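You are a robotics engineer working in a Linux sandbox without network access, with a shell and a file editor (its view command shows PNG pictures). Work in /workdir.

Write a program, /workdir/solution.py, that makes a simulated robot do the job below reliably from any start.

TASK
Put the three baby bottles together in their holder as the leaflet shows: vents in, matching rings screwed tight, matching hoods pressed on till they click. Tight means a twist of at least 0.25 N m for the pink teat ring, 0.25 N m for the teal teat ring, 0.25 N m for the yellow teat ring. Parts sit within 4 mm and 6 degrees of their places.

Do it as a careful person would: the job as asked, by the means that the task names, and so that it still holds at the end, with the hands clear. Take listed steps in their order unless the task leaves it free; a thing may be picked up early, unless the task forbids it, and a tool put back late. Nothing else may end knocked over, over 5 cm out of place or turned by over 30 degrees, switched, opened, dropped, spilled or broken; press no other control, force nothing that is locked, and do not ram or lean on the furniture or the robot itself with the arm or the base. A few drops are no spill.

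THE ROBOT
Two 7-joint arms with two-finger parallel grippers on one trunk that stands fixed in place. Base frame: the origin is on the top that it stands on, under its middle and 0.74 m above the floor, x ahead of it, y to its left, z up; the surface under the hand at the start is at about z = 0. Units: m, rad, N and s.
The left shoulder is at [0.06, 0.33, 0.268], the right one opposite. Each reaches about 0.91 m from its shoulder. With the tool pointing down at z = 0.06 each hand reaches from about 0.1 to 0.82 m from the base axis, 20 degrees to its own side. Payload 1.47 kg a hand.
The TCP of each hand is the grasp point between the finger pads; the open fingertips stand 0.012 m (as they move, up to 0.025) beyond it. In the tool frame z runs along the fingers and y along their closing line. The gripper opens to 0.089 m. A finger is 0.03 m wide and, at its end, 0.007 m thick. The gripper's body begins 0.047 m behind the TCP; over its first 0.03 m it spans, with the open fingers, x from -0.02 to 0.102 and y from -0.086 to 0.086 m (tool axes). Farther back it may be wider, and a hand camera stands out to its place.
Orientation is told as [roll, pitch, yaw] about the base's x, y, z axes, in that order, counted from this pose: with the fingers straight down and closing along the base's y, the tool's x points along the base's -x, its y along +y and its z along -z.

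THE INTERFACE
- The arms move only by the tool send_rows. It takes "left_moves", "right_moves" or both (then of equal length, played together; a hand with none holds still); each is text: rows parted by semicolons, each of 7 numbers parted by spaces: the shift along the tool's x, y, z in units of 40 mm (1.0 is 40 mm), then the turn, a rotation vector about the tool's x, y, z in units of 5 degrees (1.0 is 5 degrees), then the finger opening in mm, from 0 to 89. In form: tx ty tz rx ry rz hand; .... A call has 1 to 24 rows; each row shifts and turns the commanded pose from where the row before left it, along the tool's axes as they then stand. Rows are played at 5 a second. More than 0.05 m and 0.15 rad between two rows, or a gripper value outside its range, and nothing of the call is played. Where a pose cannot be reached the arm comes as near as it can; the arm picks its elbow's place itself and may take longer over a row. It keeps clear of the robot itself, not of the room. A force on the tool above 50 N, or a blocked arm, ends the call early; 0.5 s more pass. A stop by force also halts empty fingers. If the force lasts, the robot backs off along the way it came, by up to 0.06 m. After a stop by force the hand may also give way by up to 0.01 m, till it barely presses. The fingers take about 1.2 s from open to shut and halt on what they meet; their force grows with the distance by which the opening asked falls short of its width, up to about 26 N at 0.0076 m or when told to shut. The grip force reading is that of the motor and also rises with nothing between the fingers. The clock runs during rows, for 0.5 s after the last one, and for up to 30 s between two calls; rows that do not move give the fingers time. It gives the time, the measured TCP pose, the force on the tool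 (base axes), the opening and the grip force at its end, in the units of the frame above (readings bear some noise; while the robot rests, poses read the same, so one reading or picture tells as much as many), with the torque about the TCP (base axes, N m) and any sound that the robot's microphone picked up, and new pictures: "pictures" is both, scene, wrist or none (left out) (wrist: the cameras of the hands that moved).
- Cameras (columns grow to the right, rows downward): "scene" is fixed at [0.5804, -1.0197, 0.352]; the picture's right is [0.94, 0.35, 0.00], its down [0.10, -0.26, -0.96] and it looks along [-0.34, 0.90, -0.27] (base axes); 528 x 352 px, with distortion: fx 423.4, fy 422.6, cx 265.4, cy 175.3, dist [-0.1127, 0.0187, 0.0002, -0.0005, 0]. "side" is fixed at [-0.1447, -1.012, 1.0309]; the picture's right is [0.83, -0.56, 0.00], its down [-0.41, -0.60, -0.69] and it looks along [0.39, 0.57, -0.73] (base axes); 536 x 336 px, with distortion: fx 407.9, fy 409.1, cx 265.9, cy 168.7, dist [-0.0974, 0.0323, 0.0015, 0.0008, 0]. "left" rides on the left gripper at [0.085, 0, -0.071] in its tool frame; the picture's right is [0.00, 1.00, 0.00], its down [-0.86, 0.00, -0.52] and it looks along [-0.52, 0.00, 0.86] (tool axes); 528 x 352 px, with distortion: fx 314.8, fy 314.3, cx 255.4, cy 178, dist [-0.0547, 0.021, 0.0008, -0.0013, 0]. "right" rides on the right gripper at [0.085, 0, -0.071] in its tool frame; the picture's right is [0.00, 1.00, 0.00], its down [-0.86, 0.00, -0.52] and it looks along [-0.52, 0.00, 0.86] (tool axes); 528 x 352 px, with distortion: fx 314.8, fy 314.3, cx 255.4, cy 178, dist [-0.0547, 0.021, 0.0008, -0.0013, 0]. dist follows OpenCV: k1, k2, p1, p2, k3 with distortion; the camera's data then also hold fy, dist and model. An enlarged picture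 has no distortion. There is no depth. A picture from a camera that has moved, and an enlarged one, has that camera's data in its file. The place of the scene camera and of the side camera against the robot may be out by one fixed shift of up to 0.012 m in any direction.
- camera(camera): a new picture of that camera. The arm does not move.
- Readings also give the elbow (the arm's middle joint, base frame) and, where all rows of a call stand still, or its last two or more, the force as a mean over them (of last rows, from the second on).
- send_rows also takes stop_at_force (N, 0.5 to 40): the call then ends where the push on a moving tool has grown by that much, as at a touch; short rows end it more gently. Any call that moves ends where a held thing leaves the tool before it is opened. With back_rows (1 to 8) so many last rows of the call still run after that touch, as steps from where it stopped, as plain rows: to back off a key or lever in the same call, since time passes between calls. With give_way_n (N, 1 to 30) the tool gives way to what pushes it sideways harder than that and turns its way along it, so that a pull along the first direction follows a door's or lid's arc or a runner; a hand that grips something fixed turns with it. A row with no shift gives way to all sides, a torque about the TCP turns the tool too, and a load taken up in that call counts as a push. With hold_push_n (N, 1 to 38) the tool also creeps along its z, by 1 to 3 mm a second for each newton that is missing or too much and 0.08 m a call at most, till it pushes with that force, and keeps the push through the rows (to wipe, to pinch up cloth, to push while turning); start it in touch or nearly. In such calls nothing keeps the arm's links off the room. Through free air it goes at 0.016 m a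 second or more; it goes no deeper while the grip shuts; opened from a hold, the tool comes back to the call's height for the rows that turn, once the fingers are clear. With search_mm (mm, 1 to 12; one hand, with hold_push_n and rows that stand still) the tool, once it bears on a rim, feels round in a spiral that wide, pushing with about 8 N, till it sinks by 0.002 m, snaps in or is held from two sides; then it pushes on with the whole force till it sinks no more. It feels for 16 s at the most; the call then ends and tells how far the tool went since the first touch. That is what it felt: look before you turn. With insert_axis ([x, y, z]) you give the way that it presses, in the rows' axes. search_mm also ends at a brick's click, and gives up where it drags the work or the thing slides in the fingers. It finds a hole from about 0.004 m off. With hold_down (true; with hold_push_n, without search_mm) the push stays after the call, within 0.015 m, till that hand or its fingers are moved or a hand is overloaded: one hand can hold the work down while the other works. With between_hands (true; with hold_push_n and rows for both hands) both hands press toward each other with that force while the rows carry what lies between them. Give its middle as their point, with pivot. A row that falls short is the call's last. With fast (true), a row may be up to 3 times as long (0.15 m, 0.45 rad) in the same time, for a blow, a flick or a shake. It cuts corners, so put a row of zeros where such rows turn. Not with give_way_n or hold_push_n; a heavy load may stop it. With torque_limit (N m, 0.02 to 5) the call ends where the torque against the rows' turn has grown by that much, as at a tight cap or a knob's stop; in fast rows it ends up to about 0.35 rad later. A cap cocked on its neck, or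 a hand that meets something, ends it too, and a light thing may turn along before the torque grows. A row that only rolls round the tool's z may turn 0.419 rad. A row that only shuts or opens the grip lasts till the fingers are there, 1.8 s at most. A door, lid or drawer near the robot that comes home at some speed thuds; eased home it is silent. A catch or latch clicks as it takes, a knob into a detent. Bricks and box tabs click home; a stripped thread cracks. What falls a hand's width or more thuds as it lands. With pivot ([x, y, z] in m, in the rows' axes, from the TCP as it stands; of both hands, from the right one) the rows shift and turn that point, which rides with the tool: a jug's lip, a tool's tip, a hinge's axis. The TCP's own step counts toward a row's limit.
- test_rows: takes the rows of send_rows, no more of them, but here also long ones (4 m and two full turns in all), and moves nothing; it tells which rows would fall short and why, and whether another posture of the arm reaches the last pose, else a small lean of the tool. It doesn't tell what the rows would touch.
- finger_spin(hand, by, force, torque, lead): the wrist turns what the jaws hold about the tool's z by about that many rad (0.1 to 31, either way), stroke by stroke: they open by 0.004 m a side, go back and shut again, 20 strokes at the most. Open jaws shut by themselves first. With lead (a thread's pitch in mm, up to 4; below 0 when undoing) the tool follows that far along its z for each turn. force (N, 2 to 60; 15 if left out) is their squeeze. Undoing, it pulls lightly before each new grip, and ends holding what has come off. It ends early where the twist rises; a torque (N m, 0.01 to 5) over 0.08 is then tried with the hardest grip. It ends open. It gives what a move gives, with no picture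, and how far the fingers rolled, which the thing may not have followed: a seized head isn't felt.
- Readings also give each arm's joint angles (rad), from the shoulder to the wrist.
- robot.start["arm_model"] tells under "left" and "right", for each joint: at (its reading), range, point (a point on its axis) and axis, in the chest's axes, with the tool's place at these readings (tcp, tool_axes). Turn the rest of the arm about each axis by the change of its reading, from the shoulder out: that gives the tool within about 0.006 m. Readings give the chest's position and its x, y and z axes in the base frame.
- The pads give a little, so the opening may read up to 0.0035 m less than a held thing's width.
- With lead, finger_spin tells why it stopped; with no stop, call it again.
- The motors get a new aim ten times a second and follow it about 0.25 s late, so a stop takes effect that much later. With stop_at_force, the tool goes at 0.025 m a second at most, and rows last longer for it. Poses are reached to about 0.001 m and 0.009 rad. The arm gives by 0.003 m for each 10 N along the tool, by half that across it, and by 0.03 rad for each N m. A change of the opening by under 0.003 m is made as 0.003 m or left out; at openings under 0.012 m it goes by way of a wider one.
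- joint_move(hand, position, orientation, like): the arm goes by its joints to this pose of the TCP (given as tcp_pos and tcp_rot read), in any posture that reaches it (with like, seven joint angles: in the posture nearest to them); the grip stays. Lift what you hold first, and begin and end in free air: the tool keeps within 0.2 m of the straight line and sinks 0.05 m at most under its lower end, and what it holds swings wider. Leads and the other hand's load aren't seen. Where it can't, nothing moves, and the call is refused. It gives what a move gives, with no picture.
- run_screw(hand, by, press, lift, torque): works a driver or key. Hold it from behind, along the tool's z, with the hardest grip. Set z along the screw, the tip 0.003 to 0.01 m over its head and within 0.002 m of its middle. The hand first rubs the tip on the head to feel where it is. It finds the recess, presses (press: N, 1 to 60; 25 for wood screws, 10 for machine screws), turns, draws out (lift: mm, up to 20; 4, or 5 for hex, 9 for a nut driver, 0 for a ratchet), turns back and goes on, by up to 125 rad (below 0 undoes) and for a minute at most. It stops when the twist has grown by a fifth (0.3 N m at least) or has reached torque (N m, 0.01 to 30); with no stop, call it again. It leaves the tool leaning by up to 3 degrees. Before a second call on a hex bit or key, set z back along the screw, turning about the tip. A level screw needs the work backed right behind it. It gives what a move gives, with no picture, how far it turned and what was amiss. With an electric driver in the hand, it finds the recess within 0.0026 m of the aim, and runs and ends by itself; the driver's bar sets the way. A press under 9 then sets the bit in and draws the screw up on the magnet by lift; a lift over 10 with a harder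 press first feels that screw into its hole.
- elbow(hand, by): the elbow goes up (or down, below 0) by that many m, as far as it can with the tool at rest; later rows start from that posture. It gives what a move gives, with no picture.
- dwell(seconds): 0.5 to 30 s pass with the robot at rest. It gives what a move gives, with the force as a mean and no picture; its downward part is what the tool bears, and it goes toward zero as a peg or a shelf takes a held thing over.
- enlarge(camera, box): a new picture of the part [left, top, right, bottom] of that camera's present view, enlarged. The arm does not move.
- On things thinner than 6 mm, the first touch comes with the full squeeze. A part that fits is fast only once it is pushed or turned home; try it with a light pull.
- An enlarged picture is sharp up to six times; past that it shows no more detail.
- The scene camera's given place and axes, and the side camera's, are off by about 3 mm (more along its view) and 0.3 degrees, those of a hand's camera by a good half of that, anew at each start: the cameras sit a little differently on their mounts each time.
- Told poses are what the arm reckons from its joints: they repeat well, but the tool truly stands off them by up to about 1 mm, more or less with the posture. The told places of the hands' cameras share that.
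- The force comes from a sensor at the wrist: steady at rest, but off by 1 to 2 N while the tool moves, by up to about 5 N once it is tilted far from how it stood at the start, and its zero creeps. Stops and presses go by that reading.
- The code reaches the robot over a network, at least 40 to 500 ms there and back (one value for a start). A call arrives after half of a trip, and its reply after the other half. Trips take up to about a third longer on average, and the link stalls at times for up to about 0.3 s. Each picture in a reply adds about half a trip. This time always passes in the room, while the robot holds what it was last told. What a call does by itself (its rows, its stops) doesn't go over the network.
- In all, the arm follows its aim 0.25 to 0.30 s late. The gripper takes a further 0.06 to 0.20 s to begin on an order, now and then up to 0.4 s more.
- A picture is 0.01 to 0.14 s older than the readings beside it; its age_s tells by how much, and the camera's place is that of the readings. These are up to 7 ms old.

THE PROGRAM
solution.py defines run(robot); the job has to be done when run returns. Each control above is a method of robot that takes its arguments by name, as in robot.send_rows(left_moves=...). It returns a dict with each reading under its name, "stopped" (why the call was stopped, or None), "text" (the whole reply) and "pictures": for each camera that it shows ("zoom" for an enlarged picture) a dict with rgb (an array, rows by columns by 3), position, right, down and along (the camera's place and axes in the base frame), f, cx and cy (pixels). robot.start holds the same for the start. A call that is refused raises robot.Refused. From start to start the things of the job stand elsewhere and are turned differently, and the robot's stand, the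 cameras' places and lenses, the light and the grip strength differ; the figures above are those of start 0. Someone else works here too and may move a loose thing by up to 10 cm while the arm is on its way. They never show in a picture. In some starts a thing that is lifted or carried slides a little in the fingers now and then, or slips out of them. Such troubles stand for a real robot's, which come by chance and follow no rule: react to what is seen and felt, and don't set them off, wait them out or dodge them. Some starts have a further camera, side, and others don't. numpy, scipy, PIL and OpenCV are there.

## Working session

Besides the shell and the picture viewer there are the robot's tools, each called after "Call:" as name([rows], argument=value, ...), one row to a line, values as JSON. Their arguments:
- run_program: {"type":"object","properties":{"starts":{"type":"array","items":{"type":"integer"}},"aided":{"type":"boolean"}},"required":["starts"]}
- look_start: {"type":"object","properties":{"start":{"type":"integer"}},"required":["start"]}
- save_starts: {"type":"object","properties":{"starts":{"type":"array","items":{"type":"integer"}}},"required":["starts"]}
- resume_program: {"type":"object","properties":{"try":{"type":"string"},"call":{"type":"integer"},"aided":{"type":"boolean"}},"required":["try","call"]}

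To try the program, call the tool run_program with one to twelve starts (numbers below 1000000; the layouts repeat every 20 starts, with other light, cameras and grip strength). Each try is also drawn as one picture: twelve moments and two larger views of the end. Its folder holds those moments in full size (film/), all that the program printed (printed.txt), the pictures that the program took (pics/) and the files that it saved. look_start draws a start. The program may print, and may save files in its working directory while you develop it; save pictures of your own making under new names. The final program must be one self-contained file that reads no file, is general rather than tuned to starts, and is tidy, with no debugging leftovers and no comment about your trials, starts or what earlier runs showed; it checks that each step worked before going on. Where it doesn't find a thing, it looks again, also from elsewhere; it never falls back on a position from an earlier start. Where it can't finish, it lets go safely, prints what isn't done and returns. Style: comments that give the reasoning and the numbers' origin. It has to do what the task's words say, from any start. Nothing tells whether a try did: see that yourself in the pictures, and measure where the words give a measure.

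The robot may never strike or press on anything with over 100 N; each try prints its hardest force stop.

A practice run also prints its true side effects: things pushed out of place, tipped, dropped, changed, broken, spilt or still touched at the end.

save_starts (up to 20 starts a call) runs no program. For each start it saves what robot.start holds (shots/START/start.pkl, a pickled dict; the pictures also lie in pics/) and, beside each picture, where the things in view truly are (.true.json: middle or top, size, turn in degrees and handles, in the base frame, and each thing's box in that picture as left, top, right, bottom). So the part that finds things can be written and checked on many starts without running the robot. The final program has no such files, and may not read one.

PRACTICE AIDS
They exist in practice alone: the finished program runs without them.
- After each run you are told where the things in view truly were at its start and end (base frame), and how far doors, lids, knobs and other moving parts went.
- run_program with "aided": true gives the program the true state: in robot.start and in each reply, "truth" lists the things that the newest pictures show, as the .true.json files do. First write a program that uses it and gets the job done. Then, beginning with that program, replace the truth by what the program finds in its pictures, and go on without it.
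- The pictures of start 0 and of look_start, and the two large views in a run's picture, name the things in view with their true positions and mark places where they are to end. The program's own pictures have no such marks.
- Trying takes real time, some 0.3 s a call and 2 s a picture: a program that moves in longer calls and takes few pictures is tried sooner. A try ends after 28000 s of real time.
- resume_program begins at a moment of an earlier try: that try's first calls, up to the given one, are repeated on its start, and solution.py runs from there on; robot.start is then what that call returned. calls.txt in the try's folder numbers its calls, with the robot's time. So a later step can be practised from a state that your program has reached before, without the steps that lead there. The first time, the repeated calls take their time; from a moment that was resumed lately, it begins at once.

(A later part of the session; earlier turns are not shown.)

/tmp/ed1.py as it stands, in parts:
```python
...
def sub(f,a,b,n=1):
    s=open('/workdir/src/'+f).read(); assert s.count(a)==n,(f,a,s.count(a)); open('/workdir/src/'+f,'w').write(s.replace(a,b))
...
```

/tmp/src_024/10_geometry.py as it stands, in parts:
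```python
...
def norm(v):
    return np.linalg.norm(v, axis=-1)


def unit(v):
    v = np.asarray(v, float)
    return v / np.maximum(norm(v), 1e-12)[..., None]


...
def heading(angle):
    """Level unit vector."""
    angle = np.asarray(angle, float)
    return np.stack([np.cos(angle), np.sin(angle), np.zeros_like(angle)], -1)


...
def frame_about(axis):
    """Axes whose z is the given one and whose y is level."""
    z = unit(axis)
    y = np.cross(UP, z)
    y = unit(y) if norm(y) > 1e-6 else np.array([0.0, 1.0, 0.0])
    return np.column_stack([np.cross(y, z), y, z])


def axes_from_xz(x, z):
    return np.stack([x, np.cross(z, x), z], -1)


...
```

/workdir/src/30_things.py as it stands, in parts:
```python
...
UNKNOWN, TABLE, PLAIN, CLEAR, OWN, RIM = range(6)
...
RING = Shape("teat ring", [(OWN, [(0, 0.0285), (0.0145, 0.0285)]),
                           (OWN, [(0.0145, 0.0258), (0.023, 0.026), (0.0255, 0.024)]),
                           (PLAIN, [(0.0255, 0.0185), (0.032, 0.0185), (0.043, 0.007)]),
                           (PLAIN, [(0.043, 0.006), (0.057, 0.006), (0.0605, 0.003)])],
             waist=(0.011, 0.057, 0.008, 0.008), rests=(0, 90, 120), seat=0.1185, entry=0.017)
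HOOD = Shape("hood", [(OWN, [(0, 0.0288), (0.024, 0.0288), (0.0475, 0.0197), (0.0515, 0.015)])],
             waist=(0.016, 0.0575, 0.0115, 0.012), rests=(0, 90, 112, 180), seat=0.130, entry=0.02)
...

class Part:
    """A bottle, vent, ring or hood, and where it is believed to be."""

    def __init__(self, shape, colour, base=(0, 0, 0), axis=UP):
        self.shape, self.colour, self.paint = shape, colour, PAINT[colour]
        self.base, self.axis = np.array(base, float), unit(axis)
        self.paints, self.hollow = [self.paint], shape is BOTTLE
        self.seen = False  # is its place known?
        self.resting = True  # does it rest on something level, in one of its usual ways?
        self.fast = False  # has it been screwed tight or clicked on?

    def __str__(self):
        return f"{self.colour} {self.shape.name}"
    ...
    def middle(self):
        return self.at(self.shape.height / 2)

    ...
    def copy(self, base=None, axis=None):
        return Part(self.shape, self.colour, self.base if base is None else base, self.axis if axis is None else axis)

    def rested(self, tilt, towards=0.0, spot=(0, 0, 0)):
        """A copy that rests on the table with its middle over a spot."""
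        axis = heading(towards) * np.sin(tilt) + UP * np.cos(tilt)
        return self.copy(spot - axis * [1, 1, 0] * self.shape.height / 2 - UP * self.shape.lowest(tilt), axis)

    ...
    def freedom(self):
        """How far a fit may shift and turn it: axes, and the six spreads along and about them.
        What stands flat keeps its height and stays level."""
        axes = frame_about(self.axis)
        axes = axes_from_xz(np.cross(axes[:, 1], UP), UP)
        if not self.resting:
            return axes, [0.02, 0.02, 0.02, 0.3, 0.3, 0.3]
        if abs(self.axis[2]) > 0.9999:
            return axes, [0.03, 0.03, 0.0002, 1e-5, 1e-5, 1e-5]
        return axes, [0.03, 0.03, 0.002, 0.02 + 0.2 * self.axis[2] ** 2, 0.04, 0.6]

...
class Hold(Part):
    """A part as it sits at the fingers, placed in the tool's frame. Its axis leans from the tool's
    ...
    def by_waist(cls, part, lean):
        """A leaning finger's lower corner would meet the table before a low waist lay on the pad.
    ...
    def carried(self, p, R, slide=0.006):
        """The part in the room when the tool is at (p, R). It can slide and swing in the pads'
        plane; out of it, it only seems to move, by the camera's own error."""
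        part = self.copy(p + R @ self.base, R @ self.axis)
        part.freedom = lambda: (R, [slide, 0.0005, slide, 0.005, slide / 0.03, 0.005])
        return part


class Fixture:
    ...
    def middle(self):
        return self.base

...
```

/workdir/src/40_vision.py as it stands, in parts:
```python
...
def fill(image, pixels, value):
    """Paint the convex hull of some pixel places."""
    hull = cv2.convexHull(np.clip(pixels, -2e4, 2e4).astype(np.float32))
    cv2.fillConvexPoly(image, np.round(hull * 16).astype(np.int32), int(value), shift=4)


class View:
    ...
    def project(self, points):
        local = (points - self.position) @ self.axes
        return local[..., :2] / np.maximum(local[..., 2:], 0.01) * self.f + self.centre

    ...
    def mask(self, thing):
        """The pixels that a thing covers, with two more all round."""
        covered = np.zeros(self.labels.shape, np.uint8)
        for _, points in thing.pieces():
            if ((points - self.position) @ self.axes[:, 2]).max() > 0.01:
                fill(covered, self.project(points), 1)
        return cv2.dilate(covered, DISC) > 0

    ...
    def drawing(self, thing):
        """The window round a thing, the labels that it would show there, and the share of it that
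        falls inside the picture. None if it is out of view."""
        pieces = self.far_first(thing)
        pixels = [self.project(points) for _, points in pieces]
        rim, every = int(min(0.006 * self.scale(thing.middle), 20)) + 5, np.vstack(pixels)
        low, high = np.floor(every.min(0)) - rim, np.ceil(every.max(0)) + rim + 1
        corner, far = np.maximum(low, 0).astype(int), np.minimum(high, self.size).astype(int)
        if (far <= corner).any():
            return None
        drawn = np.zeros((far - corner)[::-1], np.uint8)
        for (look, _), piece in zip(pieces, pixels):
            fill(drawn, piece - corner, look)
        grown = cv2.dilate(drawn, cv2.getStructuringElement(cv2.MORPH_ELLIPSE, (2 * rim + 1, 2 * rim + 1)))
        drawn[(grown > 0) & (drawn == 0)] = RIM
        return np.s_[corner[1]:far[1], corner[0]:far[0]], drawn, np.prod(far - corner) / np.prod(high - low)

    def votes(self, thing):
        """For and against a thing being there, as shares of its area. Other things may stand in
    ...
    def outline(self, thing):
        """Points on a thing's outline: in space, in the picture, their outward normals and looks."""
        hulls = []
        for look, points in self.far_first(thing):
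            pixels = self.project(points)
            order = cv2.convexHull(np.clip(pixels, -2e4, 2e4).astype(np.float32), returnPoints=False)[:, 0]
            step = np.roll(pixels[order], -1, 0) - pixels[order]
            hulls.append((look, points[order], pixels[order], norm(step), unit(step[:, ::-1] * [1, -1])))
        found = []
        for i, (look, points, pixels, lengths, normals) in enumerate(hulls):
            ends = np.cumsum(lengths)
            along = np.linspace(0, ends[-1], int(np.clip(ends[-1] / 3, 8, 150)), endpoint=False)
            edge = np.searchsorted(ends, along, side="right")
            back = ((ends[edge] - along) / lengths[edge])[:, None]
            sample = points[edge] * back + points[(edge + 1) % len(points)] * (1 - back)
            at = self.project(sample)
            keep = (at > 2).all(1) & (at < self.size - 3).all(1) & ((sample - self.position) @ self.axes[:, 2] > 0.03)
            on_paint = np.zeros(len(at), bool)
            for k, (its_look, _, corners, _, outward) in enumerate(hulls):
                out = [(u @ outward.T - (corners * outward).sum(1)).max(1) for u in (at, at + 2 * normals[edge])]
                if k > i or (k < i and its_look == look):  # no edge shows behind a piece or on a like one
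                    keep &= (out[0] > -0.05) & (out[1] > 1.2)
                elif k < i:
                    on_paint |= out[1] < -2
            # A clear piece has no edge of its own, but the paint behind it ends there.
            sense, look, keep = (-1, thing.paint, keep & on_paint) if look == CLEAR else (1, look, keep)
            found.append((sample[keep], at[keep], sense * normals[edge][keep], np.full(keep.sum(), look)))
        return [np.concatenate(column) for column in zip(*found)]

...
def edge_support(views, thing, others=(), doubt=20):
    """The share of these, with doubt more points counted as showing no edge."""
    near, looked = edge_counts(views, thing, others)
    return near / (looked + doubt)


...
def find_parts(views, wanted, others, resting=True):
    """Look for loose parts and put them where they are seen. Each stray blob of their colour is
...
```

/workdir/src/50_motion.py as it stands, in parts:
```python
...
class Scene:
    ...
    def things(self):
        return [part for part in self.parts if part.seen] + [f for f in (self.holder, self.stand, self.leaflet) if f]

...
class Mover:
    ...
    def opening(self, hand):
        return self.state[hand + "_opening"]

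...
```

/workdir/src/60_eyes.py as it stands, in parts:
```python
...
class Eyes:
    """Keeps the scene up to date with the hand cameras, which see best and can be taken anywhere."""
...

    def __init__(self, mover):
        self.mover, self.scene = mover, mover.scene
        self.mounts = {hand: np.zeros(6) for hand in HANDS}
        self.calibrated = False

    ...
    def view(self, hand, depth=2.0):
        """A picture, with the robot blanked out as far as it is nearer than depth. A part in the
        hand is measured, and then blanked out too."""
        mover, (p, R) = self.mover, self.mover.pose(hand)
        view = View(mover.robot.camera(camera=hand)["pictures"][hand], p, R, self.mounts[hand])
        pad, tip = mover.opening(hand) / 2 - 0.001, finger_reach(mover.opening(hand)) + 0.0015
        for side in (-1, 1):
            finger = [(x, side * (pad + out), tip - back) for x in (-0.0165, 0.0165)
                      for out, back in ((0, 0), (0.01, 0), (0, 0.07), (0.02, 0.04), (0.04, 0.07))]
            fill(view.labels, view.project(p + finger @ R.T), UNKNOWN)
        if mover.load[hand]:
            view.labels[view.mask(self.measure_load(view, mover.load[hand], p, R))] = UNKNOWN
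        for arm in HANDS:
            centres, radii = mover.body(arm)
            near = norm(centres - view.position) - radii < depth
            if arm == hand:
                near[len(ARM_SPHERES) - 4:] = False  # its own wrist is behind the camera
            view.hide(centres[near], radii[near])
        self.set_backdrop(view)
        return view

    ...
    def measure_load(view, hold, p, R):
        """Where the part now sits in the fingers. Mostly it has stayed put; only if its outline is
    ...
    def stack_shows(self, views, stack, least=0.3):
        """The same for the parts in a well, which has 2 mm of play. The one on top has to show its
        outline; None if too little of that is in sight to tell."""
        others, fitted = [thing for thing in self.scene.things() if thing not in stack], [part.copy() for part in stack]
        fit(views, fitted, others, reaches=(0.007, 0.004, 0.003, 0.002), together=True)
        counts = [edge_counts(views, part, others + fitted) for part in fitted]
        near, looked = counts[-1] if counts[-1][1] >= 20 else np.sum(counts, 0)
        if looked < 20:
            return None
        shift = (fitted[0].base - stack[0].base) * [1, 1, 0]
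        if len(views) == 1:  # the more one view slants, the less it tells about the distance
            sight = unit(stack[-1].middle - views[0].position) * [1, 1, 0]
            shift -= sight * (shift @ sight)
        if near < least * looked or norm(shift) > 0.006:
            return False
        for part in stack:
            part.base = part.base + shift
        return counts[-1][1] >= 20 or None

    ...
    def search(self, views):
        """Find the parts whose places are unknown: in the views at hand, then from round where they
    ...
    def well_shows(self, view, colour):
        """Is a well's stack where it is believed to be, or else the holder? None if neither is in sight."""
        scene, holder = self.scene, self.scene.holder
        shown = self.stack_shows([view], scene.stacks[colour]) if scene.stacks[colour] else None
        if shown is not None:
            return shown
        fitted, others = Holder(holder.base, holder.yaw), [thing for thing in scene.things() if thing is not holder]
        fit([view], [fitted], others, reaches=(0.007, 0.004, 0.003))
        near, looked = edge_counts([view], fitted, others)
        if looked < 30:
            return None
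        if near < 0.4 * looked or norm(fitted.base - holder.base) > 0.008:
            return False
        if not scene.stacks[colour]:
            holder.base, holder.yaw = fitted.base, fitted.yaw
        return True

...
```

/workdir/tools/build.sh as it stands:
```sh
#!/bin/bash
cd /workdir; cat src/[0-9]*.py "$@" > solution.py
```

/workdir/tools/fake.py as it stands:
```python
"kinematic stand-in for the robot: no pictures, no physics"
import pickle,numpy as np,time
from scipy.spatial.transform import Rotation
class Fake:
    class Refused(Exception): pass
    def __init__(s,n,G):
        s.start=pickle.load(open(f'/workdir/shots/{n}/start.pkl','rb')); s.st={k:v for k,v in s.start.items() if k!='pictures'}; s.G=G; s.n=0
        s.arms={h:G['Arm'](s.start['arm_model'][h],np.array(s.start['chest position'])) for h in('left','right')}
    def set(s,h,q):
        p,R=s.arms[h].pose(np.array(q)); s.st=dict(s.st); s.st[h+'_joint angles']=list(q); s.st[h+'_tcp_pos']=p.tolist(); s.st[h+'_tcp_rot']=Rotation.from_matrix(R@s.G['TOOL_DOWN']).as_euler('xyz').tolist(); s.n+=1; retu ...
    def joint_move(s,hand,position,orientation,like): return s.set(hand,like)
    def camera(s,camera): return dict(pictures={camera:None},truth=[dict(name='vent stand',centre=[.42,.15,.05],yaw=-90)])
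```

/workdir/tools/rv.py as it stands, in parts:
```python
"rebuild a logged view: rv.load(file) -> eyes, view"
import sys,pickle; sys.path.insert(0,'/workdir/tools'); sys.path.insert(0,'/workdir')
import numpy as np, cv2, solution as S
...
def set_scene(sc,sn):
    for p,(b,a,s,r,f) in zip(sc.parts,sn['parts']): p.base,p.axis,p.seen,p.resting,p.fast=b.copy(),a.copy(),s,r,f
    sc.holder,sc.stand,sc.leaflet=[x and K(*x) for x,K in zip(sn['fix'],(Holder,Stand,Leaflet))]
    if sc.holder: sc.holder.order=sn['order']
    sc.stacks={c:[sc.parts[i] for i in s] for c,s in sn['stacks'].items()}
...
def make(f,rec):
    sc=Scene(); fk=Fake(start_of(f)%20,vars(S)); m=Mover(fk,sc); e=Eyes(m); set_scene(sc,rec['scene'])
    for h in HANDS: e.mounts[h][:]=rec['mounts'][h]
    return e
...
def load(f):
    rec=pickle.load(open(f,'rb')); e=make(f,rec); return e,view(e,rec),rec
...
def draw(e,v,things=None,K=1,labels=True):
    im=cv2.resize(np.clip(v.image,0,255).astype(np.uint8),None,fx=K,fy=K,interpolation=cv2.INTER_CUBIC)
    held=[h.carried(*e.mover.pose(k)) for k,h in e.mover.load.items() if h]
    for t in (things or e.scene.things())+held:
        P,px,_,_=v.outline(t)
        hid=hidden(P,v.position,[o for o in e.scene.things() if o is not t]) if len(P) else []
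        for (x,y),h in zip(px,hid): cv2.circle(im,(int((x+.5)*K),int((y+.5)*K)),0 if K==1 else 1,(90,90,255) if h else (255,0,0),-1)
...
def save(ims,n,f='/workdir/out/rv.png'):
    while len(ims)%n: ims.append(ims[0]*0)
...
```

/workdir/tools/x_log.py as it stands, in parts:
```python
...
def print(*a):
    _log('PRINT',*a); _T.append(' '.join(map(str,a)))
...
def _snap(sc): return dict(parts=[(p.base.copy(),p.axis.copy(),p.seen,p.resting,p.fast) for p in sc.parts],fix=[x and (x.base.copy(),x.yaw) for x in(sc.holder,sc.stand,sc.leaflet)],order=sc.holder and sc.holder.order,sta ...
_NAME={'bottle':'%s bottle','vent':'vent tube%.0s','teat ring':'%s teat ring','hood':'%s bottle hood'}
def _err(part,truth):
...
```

```bash
cd /workdir && tools/build.sh && python tools/rv.py runs/030_start9 v060 v061 v062 v063 >/dev/null; awk '/ put .*hood/{n++} n==3' runs/030_start9/log.txt | cut -c1-170 | head -42; for s in 0 3 6 7 9; do grep -h "load .* hood" runs/030_start$s/log.txt | cut -c22-130; done | head -50
```

```text
 825.8    50 #486 put right pink hood lean -15 cost 0.5 at [ 0.3312 -0.0353  0.1604] pink
 827.1    50 #488     rows r 1  [0.3311, -0.0356, 0.2303] F [-0.4, -0.1, -0.1] Tz 0.03 op 0.058  
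 828.0    50 #489    load pink hood moved [ 1.   0.1 -1.5] 2.1 deg sup 0.76 err [ 1.3 -0.1 -0.1] tilt 2/3
 828.0    50 #489    look 63 pink teat ring moved [-0.1  0.3  0. ] ev 0.85/0.88 edge 149/153 err [ 0.7 -0.2  0.8] tilt 0/0
 828.0    50 #490     rows r 2  [0.3304, -0.0355, 0.1907] F [-0.3, 0.5, 0.2] Tz 0.06 op 0.058  
 829.4    50 #491    load pink hood moved [ 0.2 -0.  -0.6] 0.3 deg sup 0.69 err [ 0.7  0.1 -0. ] tilt 0/1
 829.4    50 #491    look 64 pink teat ring moved [0.  0.1 0. ] ev 0.55/0.90 edge 113/119 err [ 0.7 -0.1  0.8] tilt 0/0
 829.4    50 #492     rows r 1  [0.3306, -0.0358, 0.1909] F [-0.6, 0.0, 0.1] Tz 0.05 op 0.058  
 830.6    50 #493     rows r 2 {'stop_at_force': 3} [0.3305, -0.0358, 0.1588] F [-0.6, -0.1, 0.4] Tz 0.04 op 0.058 stopped in row 2 (right hand): the force on the tool ch
 832.9    50 #494     rows r 1  [0.3304, -0.0359, 0.1588] F [-0.4, 0.1, 0.0] Tz 0.04 op 0.0781  
 834.2    50 #495     rows r 3  [0.3408, -0.0236, 0.2223] F [-0.4, 0.0, 0.0] Tz 0.04 op 0.0781  
 835.5    50 #496     rows r 2  [0.3437, -0.021, 0.2513] F [-0.4, 0.0, -0.1] Tz 0.03 op 0.0781  
 836.6    50 #497    look 65 pink hood moved [-0.1 -0.1  0. ] ev 0.76/0.67 edge 81/113 err [ 0.6 -0.2 -0.3] tilt 0/0
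 836.6    50 #497 click pink hood
 836.6    52 #498     rows r 1  [0.3434, -0.021, 0.2515] F [-0.6, 0.0, 0.0] Tz 0.04 op 0.0123  
 841.5    52 #499 approach right pink hood lean 0 cost 0.6 at [ 0.3286 -0.0382  0.2114]
 841.5    52 #500     rows r 1  [0.3283, -0.0379, 0.3068] F [0.0, 0.4, 0.0] Tz 0.0 op 0.0123  
 842.4    52 #501    look 66 pink hood moved [-0.5 -0.1  0. ] ev 0.84/0.73 edge 65/85 err [ 0.2 -0.3 -0.3] tilt 0/0
 842.4    52 #502     rows r 2  [0.3284, -0.0384, 0.2763] F [-0.4, 0.4, -0.1] Tz 0.01 op 0.0123  
 843.8    52 #503    look 67 pink hood moved [0.2 0.2 0. ] ev 0.87/0.77 edge 73/96 err [ 0.4 -0.1 -0.3] tilt 0/0
 843.8    52 #504     rows r 1  [0.3286, -0.0383, 0.2716] F [-0.2, 0.1, -0.4] Tz 0.01 op 0.0123  
 845.0    52 #505     rows r 3 {'stop_at_force': 5} [0.3286, -0.0382, 0.2114] F [-0.3, -0.1, 0.0] Tz 0.02 op 0.0123  
 848.1    52 #506     rows r 1 {'stop_at_force': 3} [0.3283, -0.0381, 0.2066] F [-0.5, 0.1, 0.6] Tz 0.02 op 0.0123 stopped in row 1 (right hand): the force on the tool ch
 849.4    52 #507     rows r 3  [0.3286, -0.0376, 0.2066] F [-1.4, -0.7, 5.6] Tz 0.01 op 0.0123  
 850.6    52 #508     rows r 2  [0.329, -0.0374, 0.2064] F [-1.9, -0.6, 9.2] Tz 0.02 op 0.0123  
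 851.7    52 #509     rows r 1  [0.3289, -0.0371, 0.2063] F [-1.2, -1.2, 10.4] Tz 0.01 op 0.0123  
 852.6    52 #510     rows r 1  [0.329, -0.0371, 0.2063] F [-1.1, -1.1, 10.5] Tz 0.01 op 0.0123  
 853.5    52 #511     rows r 1  [0.3293, -0.037, 0.2065] F [-1.3, -1.5, 12.0] Tz 0.01 op 0.0123  
 854.4    52 #512     rows r 1  [0.3295, -0.0368, 0.2065] F [-1.6, -1.9, 13.6] Tz 0.01 op 0.0123  
 855.2    52 #513     rows r 1  [0.3296, -0.037, 0.2064] F [-1.8, -1.7, 15.2] Tz 0.0 op 0.0123  
 856.1    52 #514     rows r 1  [0.33, -0.0364, 0.2066] F [-2.6, -2.5, 17.2] Tz 0.0 op 0.0123  
 857.0    52 #515     rows r 1  [0.3303, -0.0363, 0.2066] F [-2.5, -2.4, 18.8] Tz 0.0 op 0.0123  
 857.9    52 #516     rows r 2  [0.3301, -0.0361, 0.2064] F [-2.4, -3.2, 20.3] Tz 0.01 op 0.0123  
 859.0    52 #517     rows r 1  [0.3304, -0.0359, 0.2054] F [-3.6, -3.3, 22.0] Tz 0.02 op 0.0123  snap
 859.9    52 #518     rows r 1  [0.3305, -0.036, 0.2053] F [-3.7, -3.3, 22.6] Tz 0.02 op 0.0123  
 860.8    52 #519     rows r 4  [0.3285, -0.0385, 0.2763] F [-0.3, 0.1, -0.2] Tz 0.02 op 0.0123  
 862.2    52 #520     rows r 2  [0.3289, -0.0379, 0.3062] F [-0.2, 0.0, -0.2] Tz 0.01 op 0.0123  
 863.3    52 #520 pick right teal hood lean 0 cost 0.1 at [ 0.4012 -0.4852  0.0257] 
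 863.3    52 #521     rows r 1  [0.329, -0.0379, 0.306] F [-0.2, 0.1, -0.2] Tz 0.01 op 0.0776  
 868.8    52 #522 approach right teal hood lean 0 cost 0.1 at [ 0.4012 -0.4852  0.0257]
 868.8    52 #523     rows r 1  [0.4011, -0.4853, 0.1568] F [-0.3, 0.0, 0.1] Tz 0.02 op 0.0776  
 870.4    52 #524    look 68 teal hood moved [-0.2 -0.6  0. ] ev 0.96/0.95 edge 92/92 err [-0.  -0.7 -0.3] tilt 0/0
load pink hood moved [-0.3 -0.1  0.6] 1.0 deg sup 0.61 err [ 0.   0.3 -0.6] tilt 1/0
load pink hood moved [-0.2  0.6  0.3] 1.2 deg sup 0.57 err [ 0.2 -0.6 -1.5] tilt 1/1
load teal hood moved [-0.7 -0.1  0.5] 2.6 deg sup 0.47 err [-0.1  0.7  0.8] tilt 3/0
load teal hood moved [ 0.6  0.3 -0.5] 1.7 deg sup 0.55 err [ 0.2  0.1 -0.1] tilt 2/3
load yellow hood moved [-0.2 -0.   0.3] 1.1 deg sup 0.53 err [-0.2 -0.1 -0.1] tilt 1/0
load yellow hood moved [ 0.3  0.3 -0.3] 0.2 deg sup 0.47 err [ 0.2 -0.1 -1. ] tilt 0/1
load pink hood moved [-0.5  0.4  3.7] 14.2 deg sup 0.75 err [ 0.3 -1.4 -3.3] tilt 14/0
load pink hood moved [0.1 0.  0. ] 0.1 deg sup 0.64 err [ 0.5 -2.7 -2.3] tilt 0/14
load pink hood moved [ 1.5 -0.  -0.3] 2.2 deg sup 0.34 err [ 1.9 -4.4 -2.6] tilt 2/14
load teal hood moved [0.2 0.  0.5] 0.9 deg sup 0.49 err [ 0.3  1.  -0.2] tilt 1/0
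load teal hood moved [ 0.1  0.  -0.1] 0.3 deg sup 0.67 err [-0.4  0.  -1. ] tilt 0/1
load yellow hood moved [ 0.1 -0.   0.7] 2.0 deg sup 0.46 err [0.3 0.5 0.1] tilt 2/0
load yellow hood moved [-0.   0.2 -0. ] 0.4 deg sup 0.61 err [ 0.5  0.3 -1. ] tilt 0/2
load pink hood moved [-2.   0.5  5.2] 11.1 deg sup 0.77 err [ 0.4 -0.6 -4.1] tilt 11/0
load pink hood moved [0.1 0.3 0.2] 0.4 deg sup 0.65 err [ 1.6 -0.1 -4.6] tilt 1/11
load pink hood moved [ 1.2 -0.1  0.5] 1.5 deg sup 0.33 err [ 2.6  0.8 -4.8] tilt 2/12
load teal hood moved [0.1 0.1 0.4] 0.8 deg sup 0.54 err [-0.3  0.   0.4] tilt 1/0
load teal hood moved [-0.1  0.3  0.2] 0.0 deg sup 0.62 err [ 0.2 -0.7 -0.3] tilt 0/1
load yellow hood moved [-0.2 -0.1  0.3] 1.0 deg sup 0.52 err [ 0.7 -0.2  0.4] tilt 1/0
load yellow hood moved [-0.1  0.5  0.2] 1.1 deg sup 0.42 err [1.5 0.2 0.1] tilt 1/1
load pink hood moved [-2.3  0.1  4.9] 11.3 deg sup 0.79 err [ 0.1 -0.3 -3.6] tilt 11/0
load pink hood moved [ 0.   0.1 -0. ] 0.1 deg sup 0.73 err [ 0.2 -1.  -3.5] tilt 0/11
load pink hood moved [ 1.3 -0.  -1. ] 2.1 deg sup 0.42 err [ 1.1 -0.8 -3.1] tilt 2/11
load teal hood moved [-0.2 -0.1  0.4] 1.1 deg sup 0.58 err [ 0.2 -0.8  0.4] tilt 1/0
load teal hood moved [-0.2  0.4  0.4] 1.3 deg sup 0.52 err [-0.3 -0.2 -0.5] tilt 1/1
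load yellow hood moved [-1.  -0.3  0.3] 2.0 deg sup 0.58 err [-0.8 -0.5  0.9] tilt 2/0
load yellow hood moved [ 0.3  0.6 -0.6] 1.0 deg sup 0.64 err [-0.4 -1.6  0.5] tilt 1/2
load pink hood moved [-4.   0.3  6.9] 11.5 deg sup 0.77 err [-1.4 -2.7 -4.8] tilt 12/0
load pink hood moved [ 0.   0.  -0.3] 0.4 deg sup 0.74 err [-1.  -2.  -4.5] tilt 0/11
load pink hood moved [ 3.1  0.  -4.7] 7.8 deg sup 0.61 err [ 0.2 -0.5 -0.8] tilt 8/11
load pink hood moved [ 1.   0.1 -1.5] 2.1 deg sup 0.76 err [ 1.3 -0.1 -0.1] tilt 2/3
load pink hood moved [ 0.2 -0.  -0.6] 0.3 deg sup 0.69 err [ 0.7  0.1 -0. ] tilt 0/1
load teal hood moved [-0.7  0.2  4. ] 15.7 deg sup 0.79 err [ 1.2  1.7 -3.9] tilt 16/0
load teal hood moved [0.1 0.2 0.5] 0.1 deg sup 0.58 err [ 2.8  1.8 -2.6] tilt 0/16
load teal hood moved [ 1.4 -0.1 -0.6] 2.3 deg sup 0.48 err [ 3.4  2.7 -2.7] tilt 2/16
load yellow hood moved [-3.2  0.4  6.6] 8.5 deg sup 0.72 err [-0.9  1.  -4.9] tilt 9/0
load yellow hood moved [ 0.3 -0.1 -0.5] 0.2 deg sup 0.70 err [-0.6  0.6 -4.8] tilt 0/8
load yellow hood moved [1.3 0.  1. ] 1.3 deg sup 0.31 err [ 0.3 -1.1 -5.8] tilt 1/8
```

View /workdir/out/rv.png

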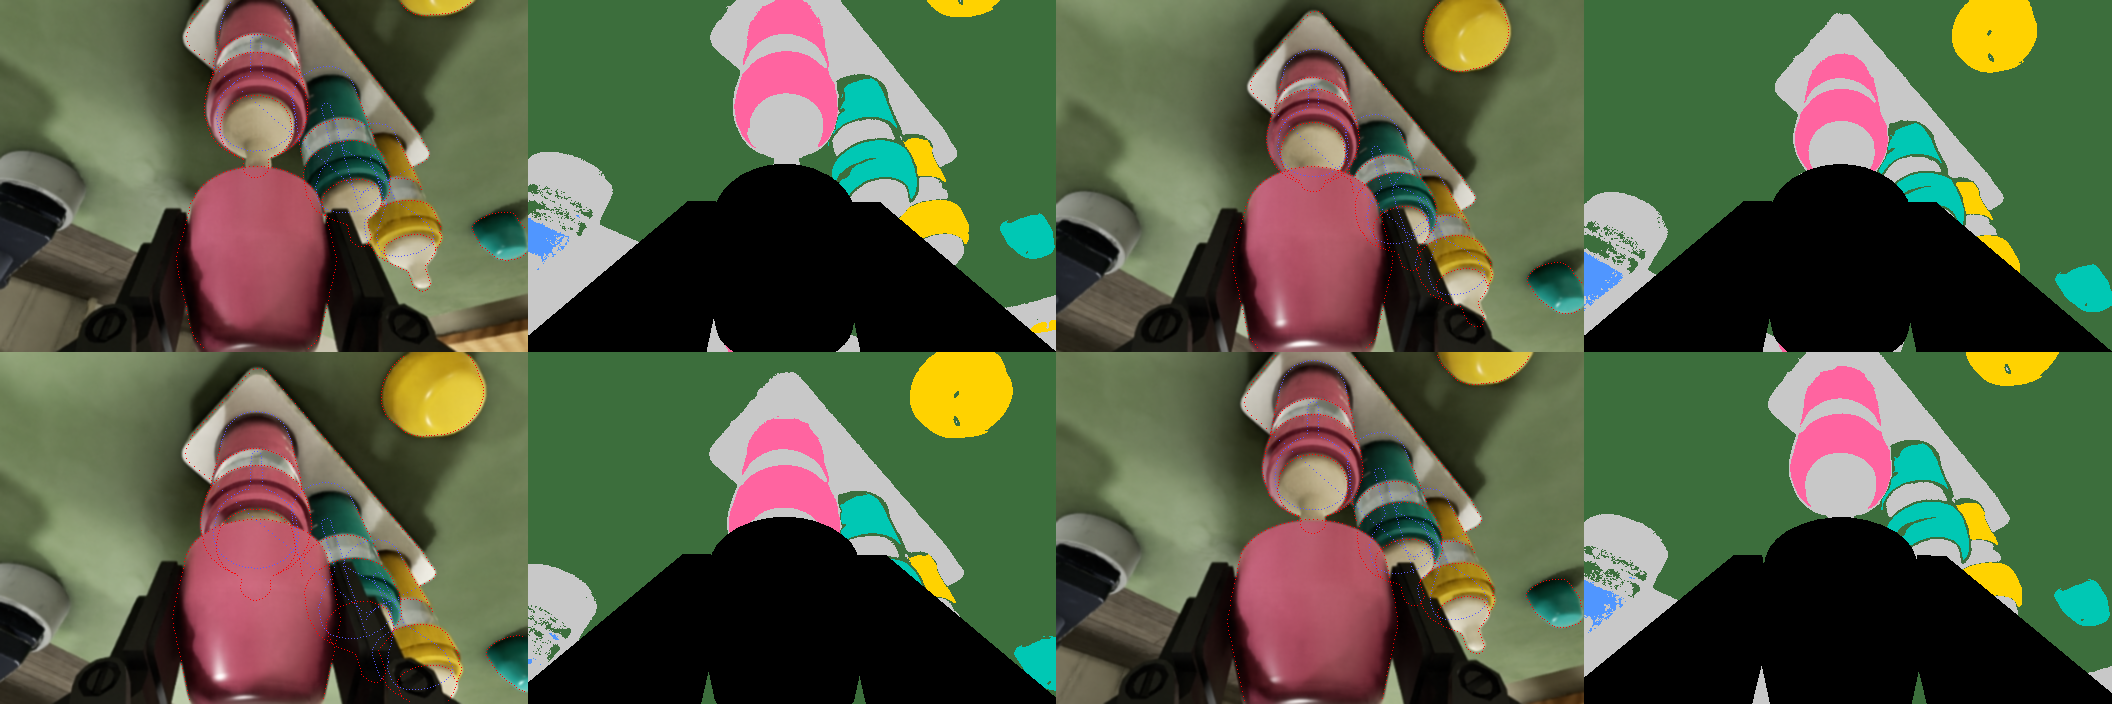

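```bash
cd /workdir && python - <<'EOF'
import sys; sys.path.insert(0,'/tmp')
from ed1 import sub
sub('30_things.py','''        self.fast = False  # has it been screwed tight or clicked on?
''','''        self.fast = False  # has it been screwed tight or clicked on?
        self.pinch = None  # if it is squeezed oval: (along which line, to what share of its width)
''')
sub('30_things.py','''        axes = frame_about(self.axis)
        return [(self.paint if look''','''        axes = frame_about(self.axis)
        if self.pinch:
            line, share = self.pinch
            axes = axes_from_xz(unit(np.cross(line, self.axis)), self.axis) * [share ** -BULGE, share, 1]
        return [(self.paint if look''')
sub('30_things.py','''        part = self.copy(p + R @ self.base, R @ self.axis)
''','''        part = self.copy(p + R @ self.base, R @ self.axis)
        part.pinch = self.pinch and (R[:, 1], self.pinch[1])
''')
sub('30_things.py','''class Part:''','''BULGE = 0.5


class Part:''')
sub('60_eyes.py','''        if mover.load[hand]:
            view.labels[view.mask(self.measure_load(view, mover.load[hand], p, R))] = UNKNOWN
''','''        hold = mover.load[hand]
        if hold:
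            if hold.shape is HOOD:  # its thin wall gives in the grip
                hold.pinch = np.array([0, 1, 0]), min(mover.opening(hand) / hold.width, 1)
            view.labels[view.mask(self.measure_load(view, hold, p, R))] = UNKNOWN
''')
sub('40_vision.py','''            ends = np.cumsum(lengths)
''','''            ends = np.cumsum(lengths + 1e-9)  # far outside the picture, a hull may shrink to a point
''')
sub('40_vision.py','''((ends[edge] - along) / lengths[edge])''','''((ends[edge] - along) / (lengths[edge] + 1e-9))''')
EOF
tools/build.sh; cat > /tmp/ov.py <<'EOF'
import sys; sys.path.insert(0,'/workdir/tools')
from rv import *
import glob
recs=[]
for f in sorted(glob.glob('runs/030_start*/v0*.pkl')):
    rec=pickle.load(open(f,'rb'))
    if rec['load'] and rec['load'][0]>=9 and rec['state'][rec['hand']+'_opening']<.054: recs.append((f,rec))
print(len(recs))
for B in (0,.3,.5,.75,1):
    S.BULGE=B; out=[]
    for f,rec in recs:
        i,lean,z,w,b,a=rec['load']; e=make(f,rec); h0=Hold.by_waist(e.scene.parts[i],lean); rec=dict(rec,load=(i,lean,z,w,h0.base,h0.axis))
        keep=Eyes.measure_load; R_={}
        def ml(v,h,p,R):
            b=keep(v,h,p,R); R_['s']=edge_support([v],b); R_['b']=b; return b
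        Eyes.measure_load=staticmethod(ml); view(e,rec); Eyes.measure_load=staticmethod(keep)
        t=[t for t in rec['reply']['truth'] if t['name']=='%s bottle hood'%e.scene.parts[i].colour][0]
        out.append((R_['s'],norm(R_['b'].middle-t['centre'])*1e3,abs(np.degrees(R_['b'].tilt)-t['tilt'])))
    out=np.array(out); print(B,'mean',out.mean(0),'min sup',out[:,0].min(),'max',out.max(0))
EOF
OMP_NUM_THREADS=1 python /tmp/ov.py; grep -v "    rows" runs/030_start12/log.txt | grep -A3 -B4 "PRINT" | cut -c1-170 | head -70
```

```text
21
0 mean [0.709  1.1013 0.6023] min sup 0.6 max [0.7826 1.7082 2.486 ]
0.3 mean [0.709  1.2062 0.7763] min sup 0.6190476190476191 max [0.7761 1.9144 2.9965]
0.5 mean [0.7047 1.4717 0.9474] min sup 0.6071428571428571 max [0.7857 2.0758 2.9169]
0.75 mean [0.7068 1.7889 0.8187] min sup 0.6119402985074627 max [0.791  2.4312 1.7909]
1 mean [0.6852 2.134  1.1817] min sup 0.4492753623188406 max [ 0.7794  4.119  10.4842]
 214.6    16 #129    look 22 blue vent moved [-0.1  0.  -0.6] ev 0.75/0.89 edge 62/67 err [-0.6 -0.2  1.5] tilt 10/10
 223.4    16 #133 put left blue vent lean -15 cost 0.2 at [ 0.2353 -0.0619  0.1556] teal
 227.8    16 #136    load blue vent moved [-2.3  0.3  1.8] 1.7 deg sup 0.86 err [-0.   0.7 -0.2] tilt 2/0
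 227.8    16 #136    look 23 teal bottle moved [0. 0. 0.] ev 0.06/0.56 edge 7/29 err [-0.2  0.6  0. ] tilt 0/0
 227.8    16 #136 PRINT Trouble: the teal bottle is not in its place.
 227.8    16 #136    at ['step', 'deliver', 'g', 'put', '_lk', 'look']
 229.2    17 #137 put left blue vent lean -15 cost 2.3 at [0.4436 0.1024 0.0323] 
 238.0    17 #142    load blue vent moved [-0.2 -0.2 -0.7] 1.1 deg sup 0.79 err [-0.1  1.2  1.9] tilt 78/74
--
 367.5    31 #206    look 33 blue vent moved [-0.4 -0.   0.5] ev 0.82/0.98 edge 146/146 err [-1.  -0.2  1.2] tilt 82/82
 378.5    31 #212 put left blue vent lean -60 cost 1.3 at [ 0.1625 -0.0382  0.1537] yellow
 391.3    32 #221    load blue vent moved [-8.6  0.4  5.5] 2.7 deg sup 0.91 err [-2.2  2.6  1.4] tilt 3/8
 391.3    32 #221    look 34 yellow bottle moved [0. 0. 0.] ev 0.00/0.00 edge 0/0 err [ 0.5 -0.2  0. ] tilt 0/0
 391.3    32 #221 PRINT Trouble: the blue vent is a little off.
 391.3    32 #221    at ['step', 'deliver', 'g', 'put', 'corrected']
 392.7    32 #222 put left blue vent lean -60 cost 1.4 at [ 0.1683 -0.0449  0.1542] yellow
 394.9    32 #225    load blue vent moved [ 0.1 -0.  -0.5] 0.9 deg sup 0.90 err [-1.8  3.1  1.7] tilt 1/6
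--
 571.8    39 #326 pick right teal teat ring lean -15 cost 0.4 at [ 0.2369 -0.3756  0.0277] 
 583.6    39 #332 approach right teal teat ring lean -15 cost 0.4 at [ 0.2369 -0.3756  0.0277]
 584.6    39 #334    look 47 teal teat ring moved [-0.4 -0.2 -0.1] ev 0.75/0.90 edge 110/136 err [-0.1 -0.7 -0.7] tilt 0/0
 586.3    40 #336    look 48 teal teat ring moved [0. 0. 0.] ev -0.95/-0.96 edge 0/177 err [69.9 62.3 -0.7] tilt 0/1
 586.3    40 #336 PRINT Trouble: the teal teat ring is not where it was.
 586.3    40 #336    at ['step', 'g', 'pick', 'g', 'approach', '_lk', 'look']
 589.0    40 #338 survey
 634.8    43 #360   surveyed 10 unseen [] {'pink': 3, 'teal': 2, 'yellow': 2} ['pink', 'teal', 'yellow']
--
 868.8    49 #501    look 58 yellow teat ring moved [0.3 1.1 0. ] ev 0.94/0.97 edge 129/143 err [-0.7  0.6 -0.2] tilt 0/0
 870.5    49 #503    look 59 yellow teat ring moved [-0.1 -0.3  0.1] ev 0.96/0.98 edge 180/185 err [-0.8  0.3 -0.1] tilt 0/0
 879.3    49 #507 put left yellow teat ring lean 0 cost 0.1 at [ 0.1544 -0.0284  0.1431] yellow
 879.3    49 #508     JM left off 0.68 stopped (left hand): the held thing left the tool; the commanded pose is now the measured one thud [ 1.14  0.64  0.05  1.26 -0.03  
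 881.6    49 #508 PRINT Trouble: the left arm was stopped: stopped (left hand): the held thing left the tool; the commanded pose is now the measured one.
 881.6    49 #508    at ['step', 'deliver', 'g', 'put', 'reach', 'travel', '<genexpr>', 'leg']
 881.6    49 #508 PRINT Trouble: the yellow teat ring has slipped out.
 881.6    49 #508    at ['withdraw', 'check_loads']
 881.6    49 #508 survey
1026.4    66 #574   surveyed 27 unseen ['yellow teat ring'] {'pink': 3, 'teal': 3, 'yellow': 2} ['pink', 'teal', 'yellow']
```

```bash
cd /workdir && python - <<'EOF'
import sys; sys.path.insert(0,'/tmp')
from ed1 import sub
sub('30_things.py','''BULGE = 0.5


''','')
sub('30_things.py','''        axes = frame_about(self.axis)
        if self.pinch:
            line, share = self.pinch
            axes = axes_from_xz(unit(np.cross(line, self.axis)), self.axis) * [share ** -BULGE, share, 1]
''','''        axes = frame_about(self.axis)
        axes -= np.outer(self.pinch, unit(self.pinch) @ axes)
''')
sub('30_things.py','''        self.pinch = None  # if it is squeezed oval: (along which line, to what share of its width)
''','''        self.pinch = np.zeros(3)  # along which line it is squeezed oval, and by what share of its width
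''')
sub('30_things.py','''        part.pinch = self.pinch and (R[:, 1], self.pinch[1])
''','''        part.pinch = R @ self.pinch
''')
sub('60_eyes.py','''                hold.pinch = np.array([0, 1, 0]), min(mover.opening(hand) / hold.width, 1)
''','''                hold.pinch[1] = max(1 - mover.opening(hand) / hold.width, 0)
''')
EOF
tools/build.sh; ls runs/030_start12/sv*; cat > /tmp/r12.py <<'EOF'
import sys; sys.path.insert(0,'/workdir/tools')
from rv import *
f='runs/030_start12/sv04.pkl'; D=pickle.load(open(f,'rb'))
e=make(f,D['views'][0]); V=[view(e,r) for r in D['views']]; set_scene(e.scene,D['post'])
T=[t for r in D['views'] for t in r['reply']['truth'] if t['name']=='yellow teat ring']; print(len(T),T[0])
c=np.array(T[0]['centre']); ring=e.scene.parts[8]
print([ (np.degrees(t),ring.rested(t).middle[2]) for t in RING.rests])
ims=[]
for v in V:
    px=v.project(c)
    if (px>30).all() and (px<v.size-30).all():
        x,y=px.astype(int); im=draw(e,v); w=v.size[0]
        ims.append(cv2.resize(np.hstack([im[y-30:y+30,x-30:x+30],im[y-30:y+30,w+x-30:w+x+30]]),None,fx=3,fy=3,interpolation=cv2.INTER_NEAREST))
save(ims,4)
for n in (10,16,27):
    ring.seen=False; find_parts(V[:n],[ring],e.scene.things()); print(n,ring.seen,ring.middle,np.degrees(ring.tilt))
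    if not ring.seen: find_parts(V[:n],[ring],e.scene.things(),resting=False); print(n,ring.seen,ring.middle,np.degrees(ring.tilt))
EOF
OMP_NUM_THREADS=1 python /tmp/r12.py
```

```text
runs/030_start12/sv02.pkl
runs/030_start12/sv03.pkl
runs/030_start12/sv04.pkl
27 {'name': 'yellow teat ring', 'centre': [0.297, -0.356, 0.019], 'size': [0.057, 0.057, 0.061], 'yaw': -34.0, 'tilt': 120, 'foot_top_z': [-0.029, 0.066]}
[(np.float64(0.0), np.float64(0.03025)), (np.float64(90.0), np.float64(0.028500000000000004)), (np.float64(119.99999999999999), np.float64(0.018891660498395406))]
10 False [ 0.2556 -0.1536  0.4894] 0.0
10 False [ 0.2556 -0.1536  0.4894] 0.0
16 False [ 0.2556 -0.1536  0.4894] 0.0
16 False [ 0.2556 -0.1536  0.4894] 0.0
27 False [ 0.2556 -0.1536  0.4894] 0.0
27 False [ 0.2556 -0.1536  0.4894] 0.0
```

View /workdir/out/rv.png

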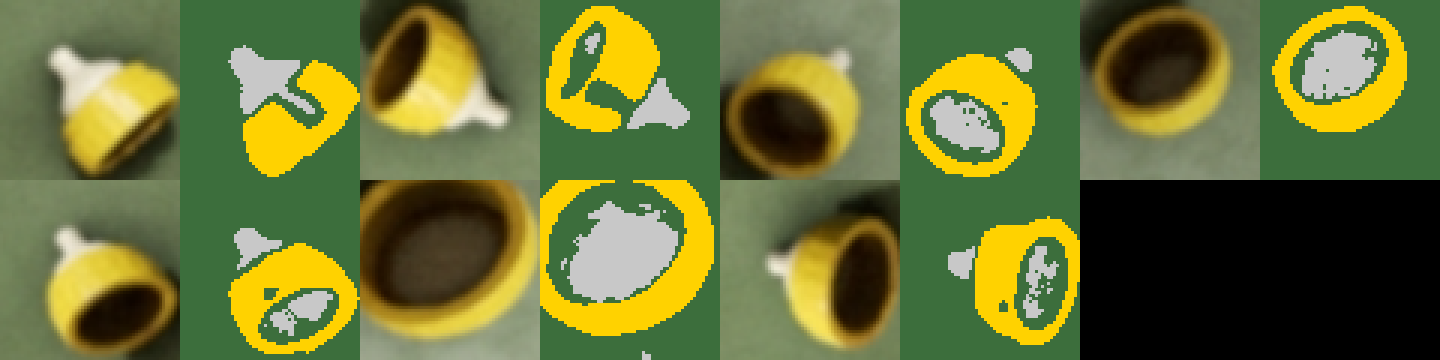

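```bash
cd /workdir && python - <<'EOF'
import sys; sys.path.insert(0,'/tmp')
from ed1 import sub
sub('40_vision.py','''            fill(drawn, piece - corner, look)
''','''            fill(drawn, piece - corner, look)
        if isinstance(thing, Part) and thing.shape in (RING, HOOD) and (self.position - thing.base) @ thing.axis < 0:
            # Its mouth faces the camera, and may be too dark to show a colour.
            mouth = thing.base + 0.025 * heading(np.arange(16) * np.pi / 8) @ frame_about(thing.axis).T
            fill(drawn, self.project(mouth) - corner, CLEAR)
''')
EOF
tools/build.sh;  OMP_NUM_THREADS=1 python /tmp/r12.py | tail -3; python tools/rv.py runs/030_start12 v023 v034 > /dev/null
```

```text
10 True [ 0.2974 -0.3556  0.0186] 121.77827289277991
16 True [ 0.2975 -0.3558  0.0185] 121.47790394232365
27 True [ 0.2975 -0.3558  0.0183] 121.27222368982807
```

View /workdir/out/rv.png

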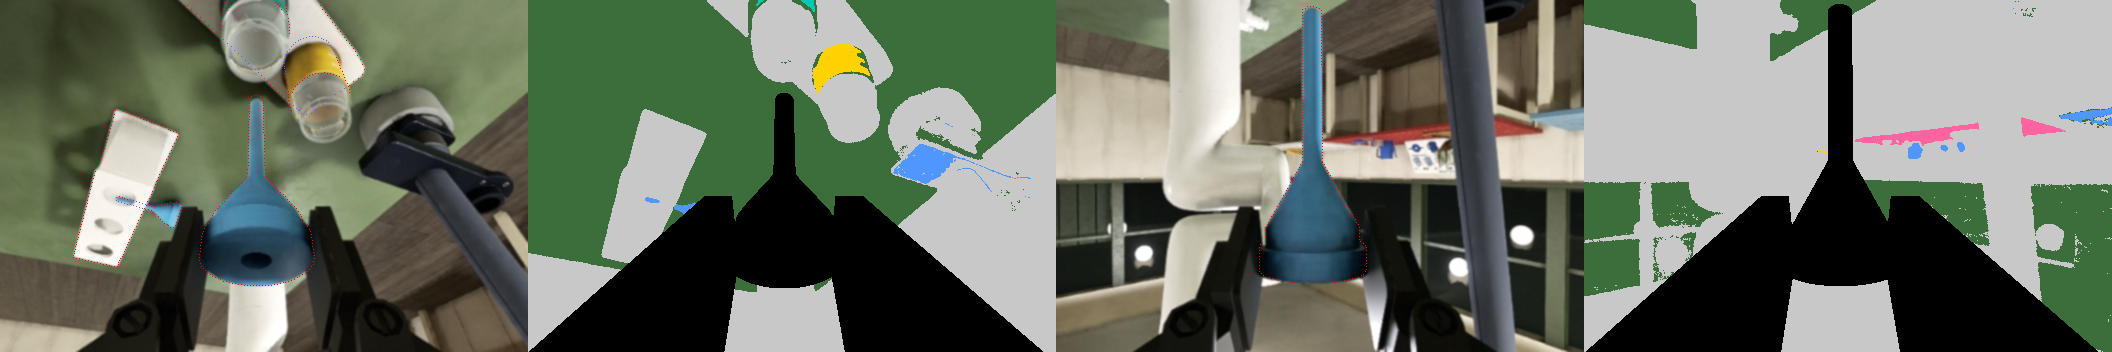

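```bash
cd /workdir && python - <<'EOF'
import sys; sys.path.insert(0,'/tmp')
from ed1 import sub
sub('60_eyes.py','''        near, looked = counts[-1] if counts[-1][1] >= 20 else np.sum(counts, 0)
        if looked < 20:
''','''        top_shows = counts[-1][1] >= self.ENOUGH
        near, looked = counts[-1] if top_shows else np.sum(counts, 0)
        if looked < self.ENOUGH:
''')
sub('60_eyes.py','''        return counts[-1][1] >= 20 or None''','''        return True if top_shows else None''')
sub('60_eyes.py','''        if looked < 30:''','''        if looked < self.ENOUGH:''')
sub('60_eyes.py','''
    def __init__(self, mover):
        self.mover, self.scene = mover, mover.scene
        self.mounts''','''    ENOUGH = 40  # points of an outline, 3 pixels apart, to tell by whether a thing is there

    def __init__(self, mover):
        self.mover, self.scene = mover, mover.scene
        self.mounts''')
EOF
cat > tools/tw.py <<'EOF'
"per ring: strokes, time, twist readings of the last steps"
import sys,re
for d in sys.argv[1:]:
    L=open(d+'/log.txt').read().split('\n'); out=[]
    for i,l in enumerate(L):
        if re.search(r'#\d+ screw ',l):
            j=i+1
            while j<len(L) and not re.search(r'#\d+ (pick|put|screw|click|survey|PRINT)',L[j]): j+=1
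            B=L[i:j]; ap=[re.search(r'approach (\w)\w* .* lean (\S+)',b).groups() for b in B if ' approach ' in b]
            if len(ap)<2: out.append('--'); continue
            h=ap[1][0]; R=[b for b in B if ' rows '+h in b]; cl=[b for b in R if float(re.search(r'op (\S+)',b).group(1))<.06]
            tz=[float(re.search(r'Tz (\S+)',b).group(1)) for b in cl]; n=sum('torque_limit' in b for b in cl)
            out.append('%s%s/%s %ds n%d st%d %s'%(h,ap[1][1],ap[0][1],float(B[-1].split()[0])-float(B[0].split()[0]),n,sum('torque grew' in b for b in cl),tz[-5:]))
    print(d.split('/')[-1],' | '.join(out))
EOF
python tools/tw.py runs/030_start*; grep -h "REFUSED\|    JM" runs/030_start*/log.txt | cut -c1-200
```

```text
030_start0 l0/-60 126s n5 st1 [-0.03, -0.05, 0.13, 0.22, 0.39] | l0/-60 105s n5 st1 [-0.04, 0.04, -0.2, 0.24, 0.42] | l0/-60 101s n5 st1 [0.03, -0.14, 0.19, 0.28, 0.32]
030_start12 r0/-60 115s n5 st1 [-0.04, 0.04, -0.19, 0.26, 0.32] | r15/-48 169s n13 st4 [0.04, 0.02, -0.1, 0.19, 0.28]
030_start3 l0/-60 110s n5 st1 [0.01, -0.02, 0.19, 0.23, 0.35] | r0/-60 114s n5 st1 [0.04, 0.05, -0.15, 0.24, 0.32] | l0/-60 125s n5 st1 [0.05, -0.05, 0.15, 0.29, 0.45]
030_start6 l0/-60 126s n5 st1 [0.04, 0.02, -0.19, 0.26, 0.44] | r0/-60 117s n5 st1 [0.02, -0.09, 0.09, 0.25, 0.43] | l0/-60 122s n5 st1 [-0.06, -0.08, 0.06, 0.24, 0.3]
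030_start7 l0/-60 106s n5 st1 [-0.04, -0.11, 0.18, 0.28, 0.34] | l0/-60 108s n5 st1 [0.06, -0.07, 0.16, 0.26, 0.43] | l0/-60 123s n5 st1 [0.02, 0.04, -0.18, 0.27, 0.36]
030_start9 l0/-60 129s n5 st1 [0.04, -0.04, -0.08, 0.19, 0.33] | r0/-60 111s n5 st1 [-0.02, 0.04, -0.22, 0.27, 0.36] | l0/-60 110s n5 st1 [0.06, 0.07, -0.17, 0.26, 0.45]
 337.0    27 #232     JM left off 0.35 None None [-0.14 -0.16 -0.02  2.01 -0.01  1.29 -0.48] [ 1.03  0.03 -0.    1.98 -0.    1.13  1.33] [ 0.68  0.04  0.35  1.97 -0.01  1.14  1.34] other [-1.3  -0.35 
 879.3    49 #508     JM left off 0.68 stopped (left hand): the held thing left the tool; the commanded pose is now the measured one thud [ 1.14  0.64  0.05  1.26 -0.03  1.24  0.03] [ 1.25 -0.9  -0.07
```

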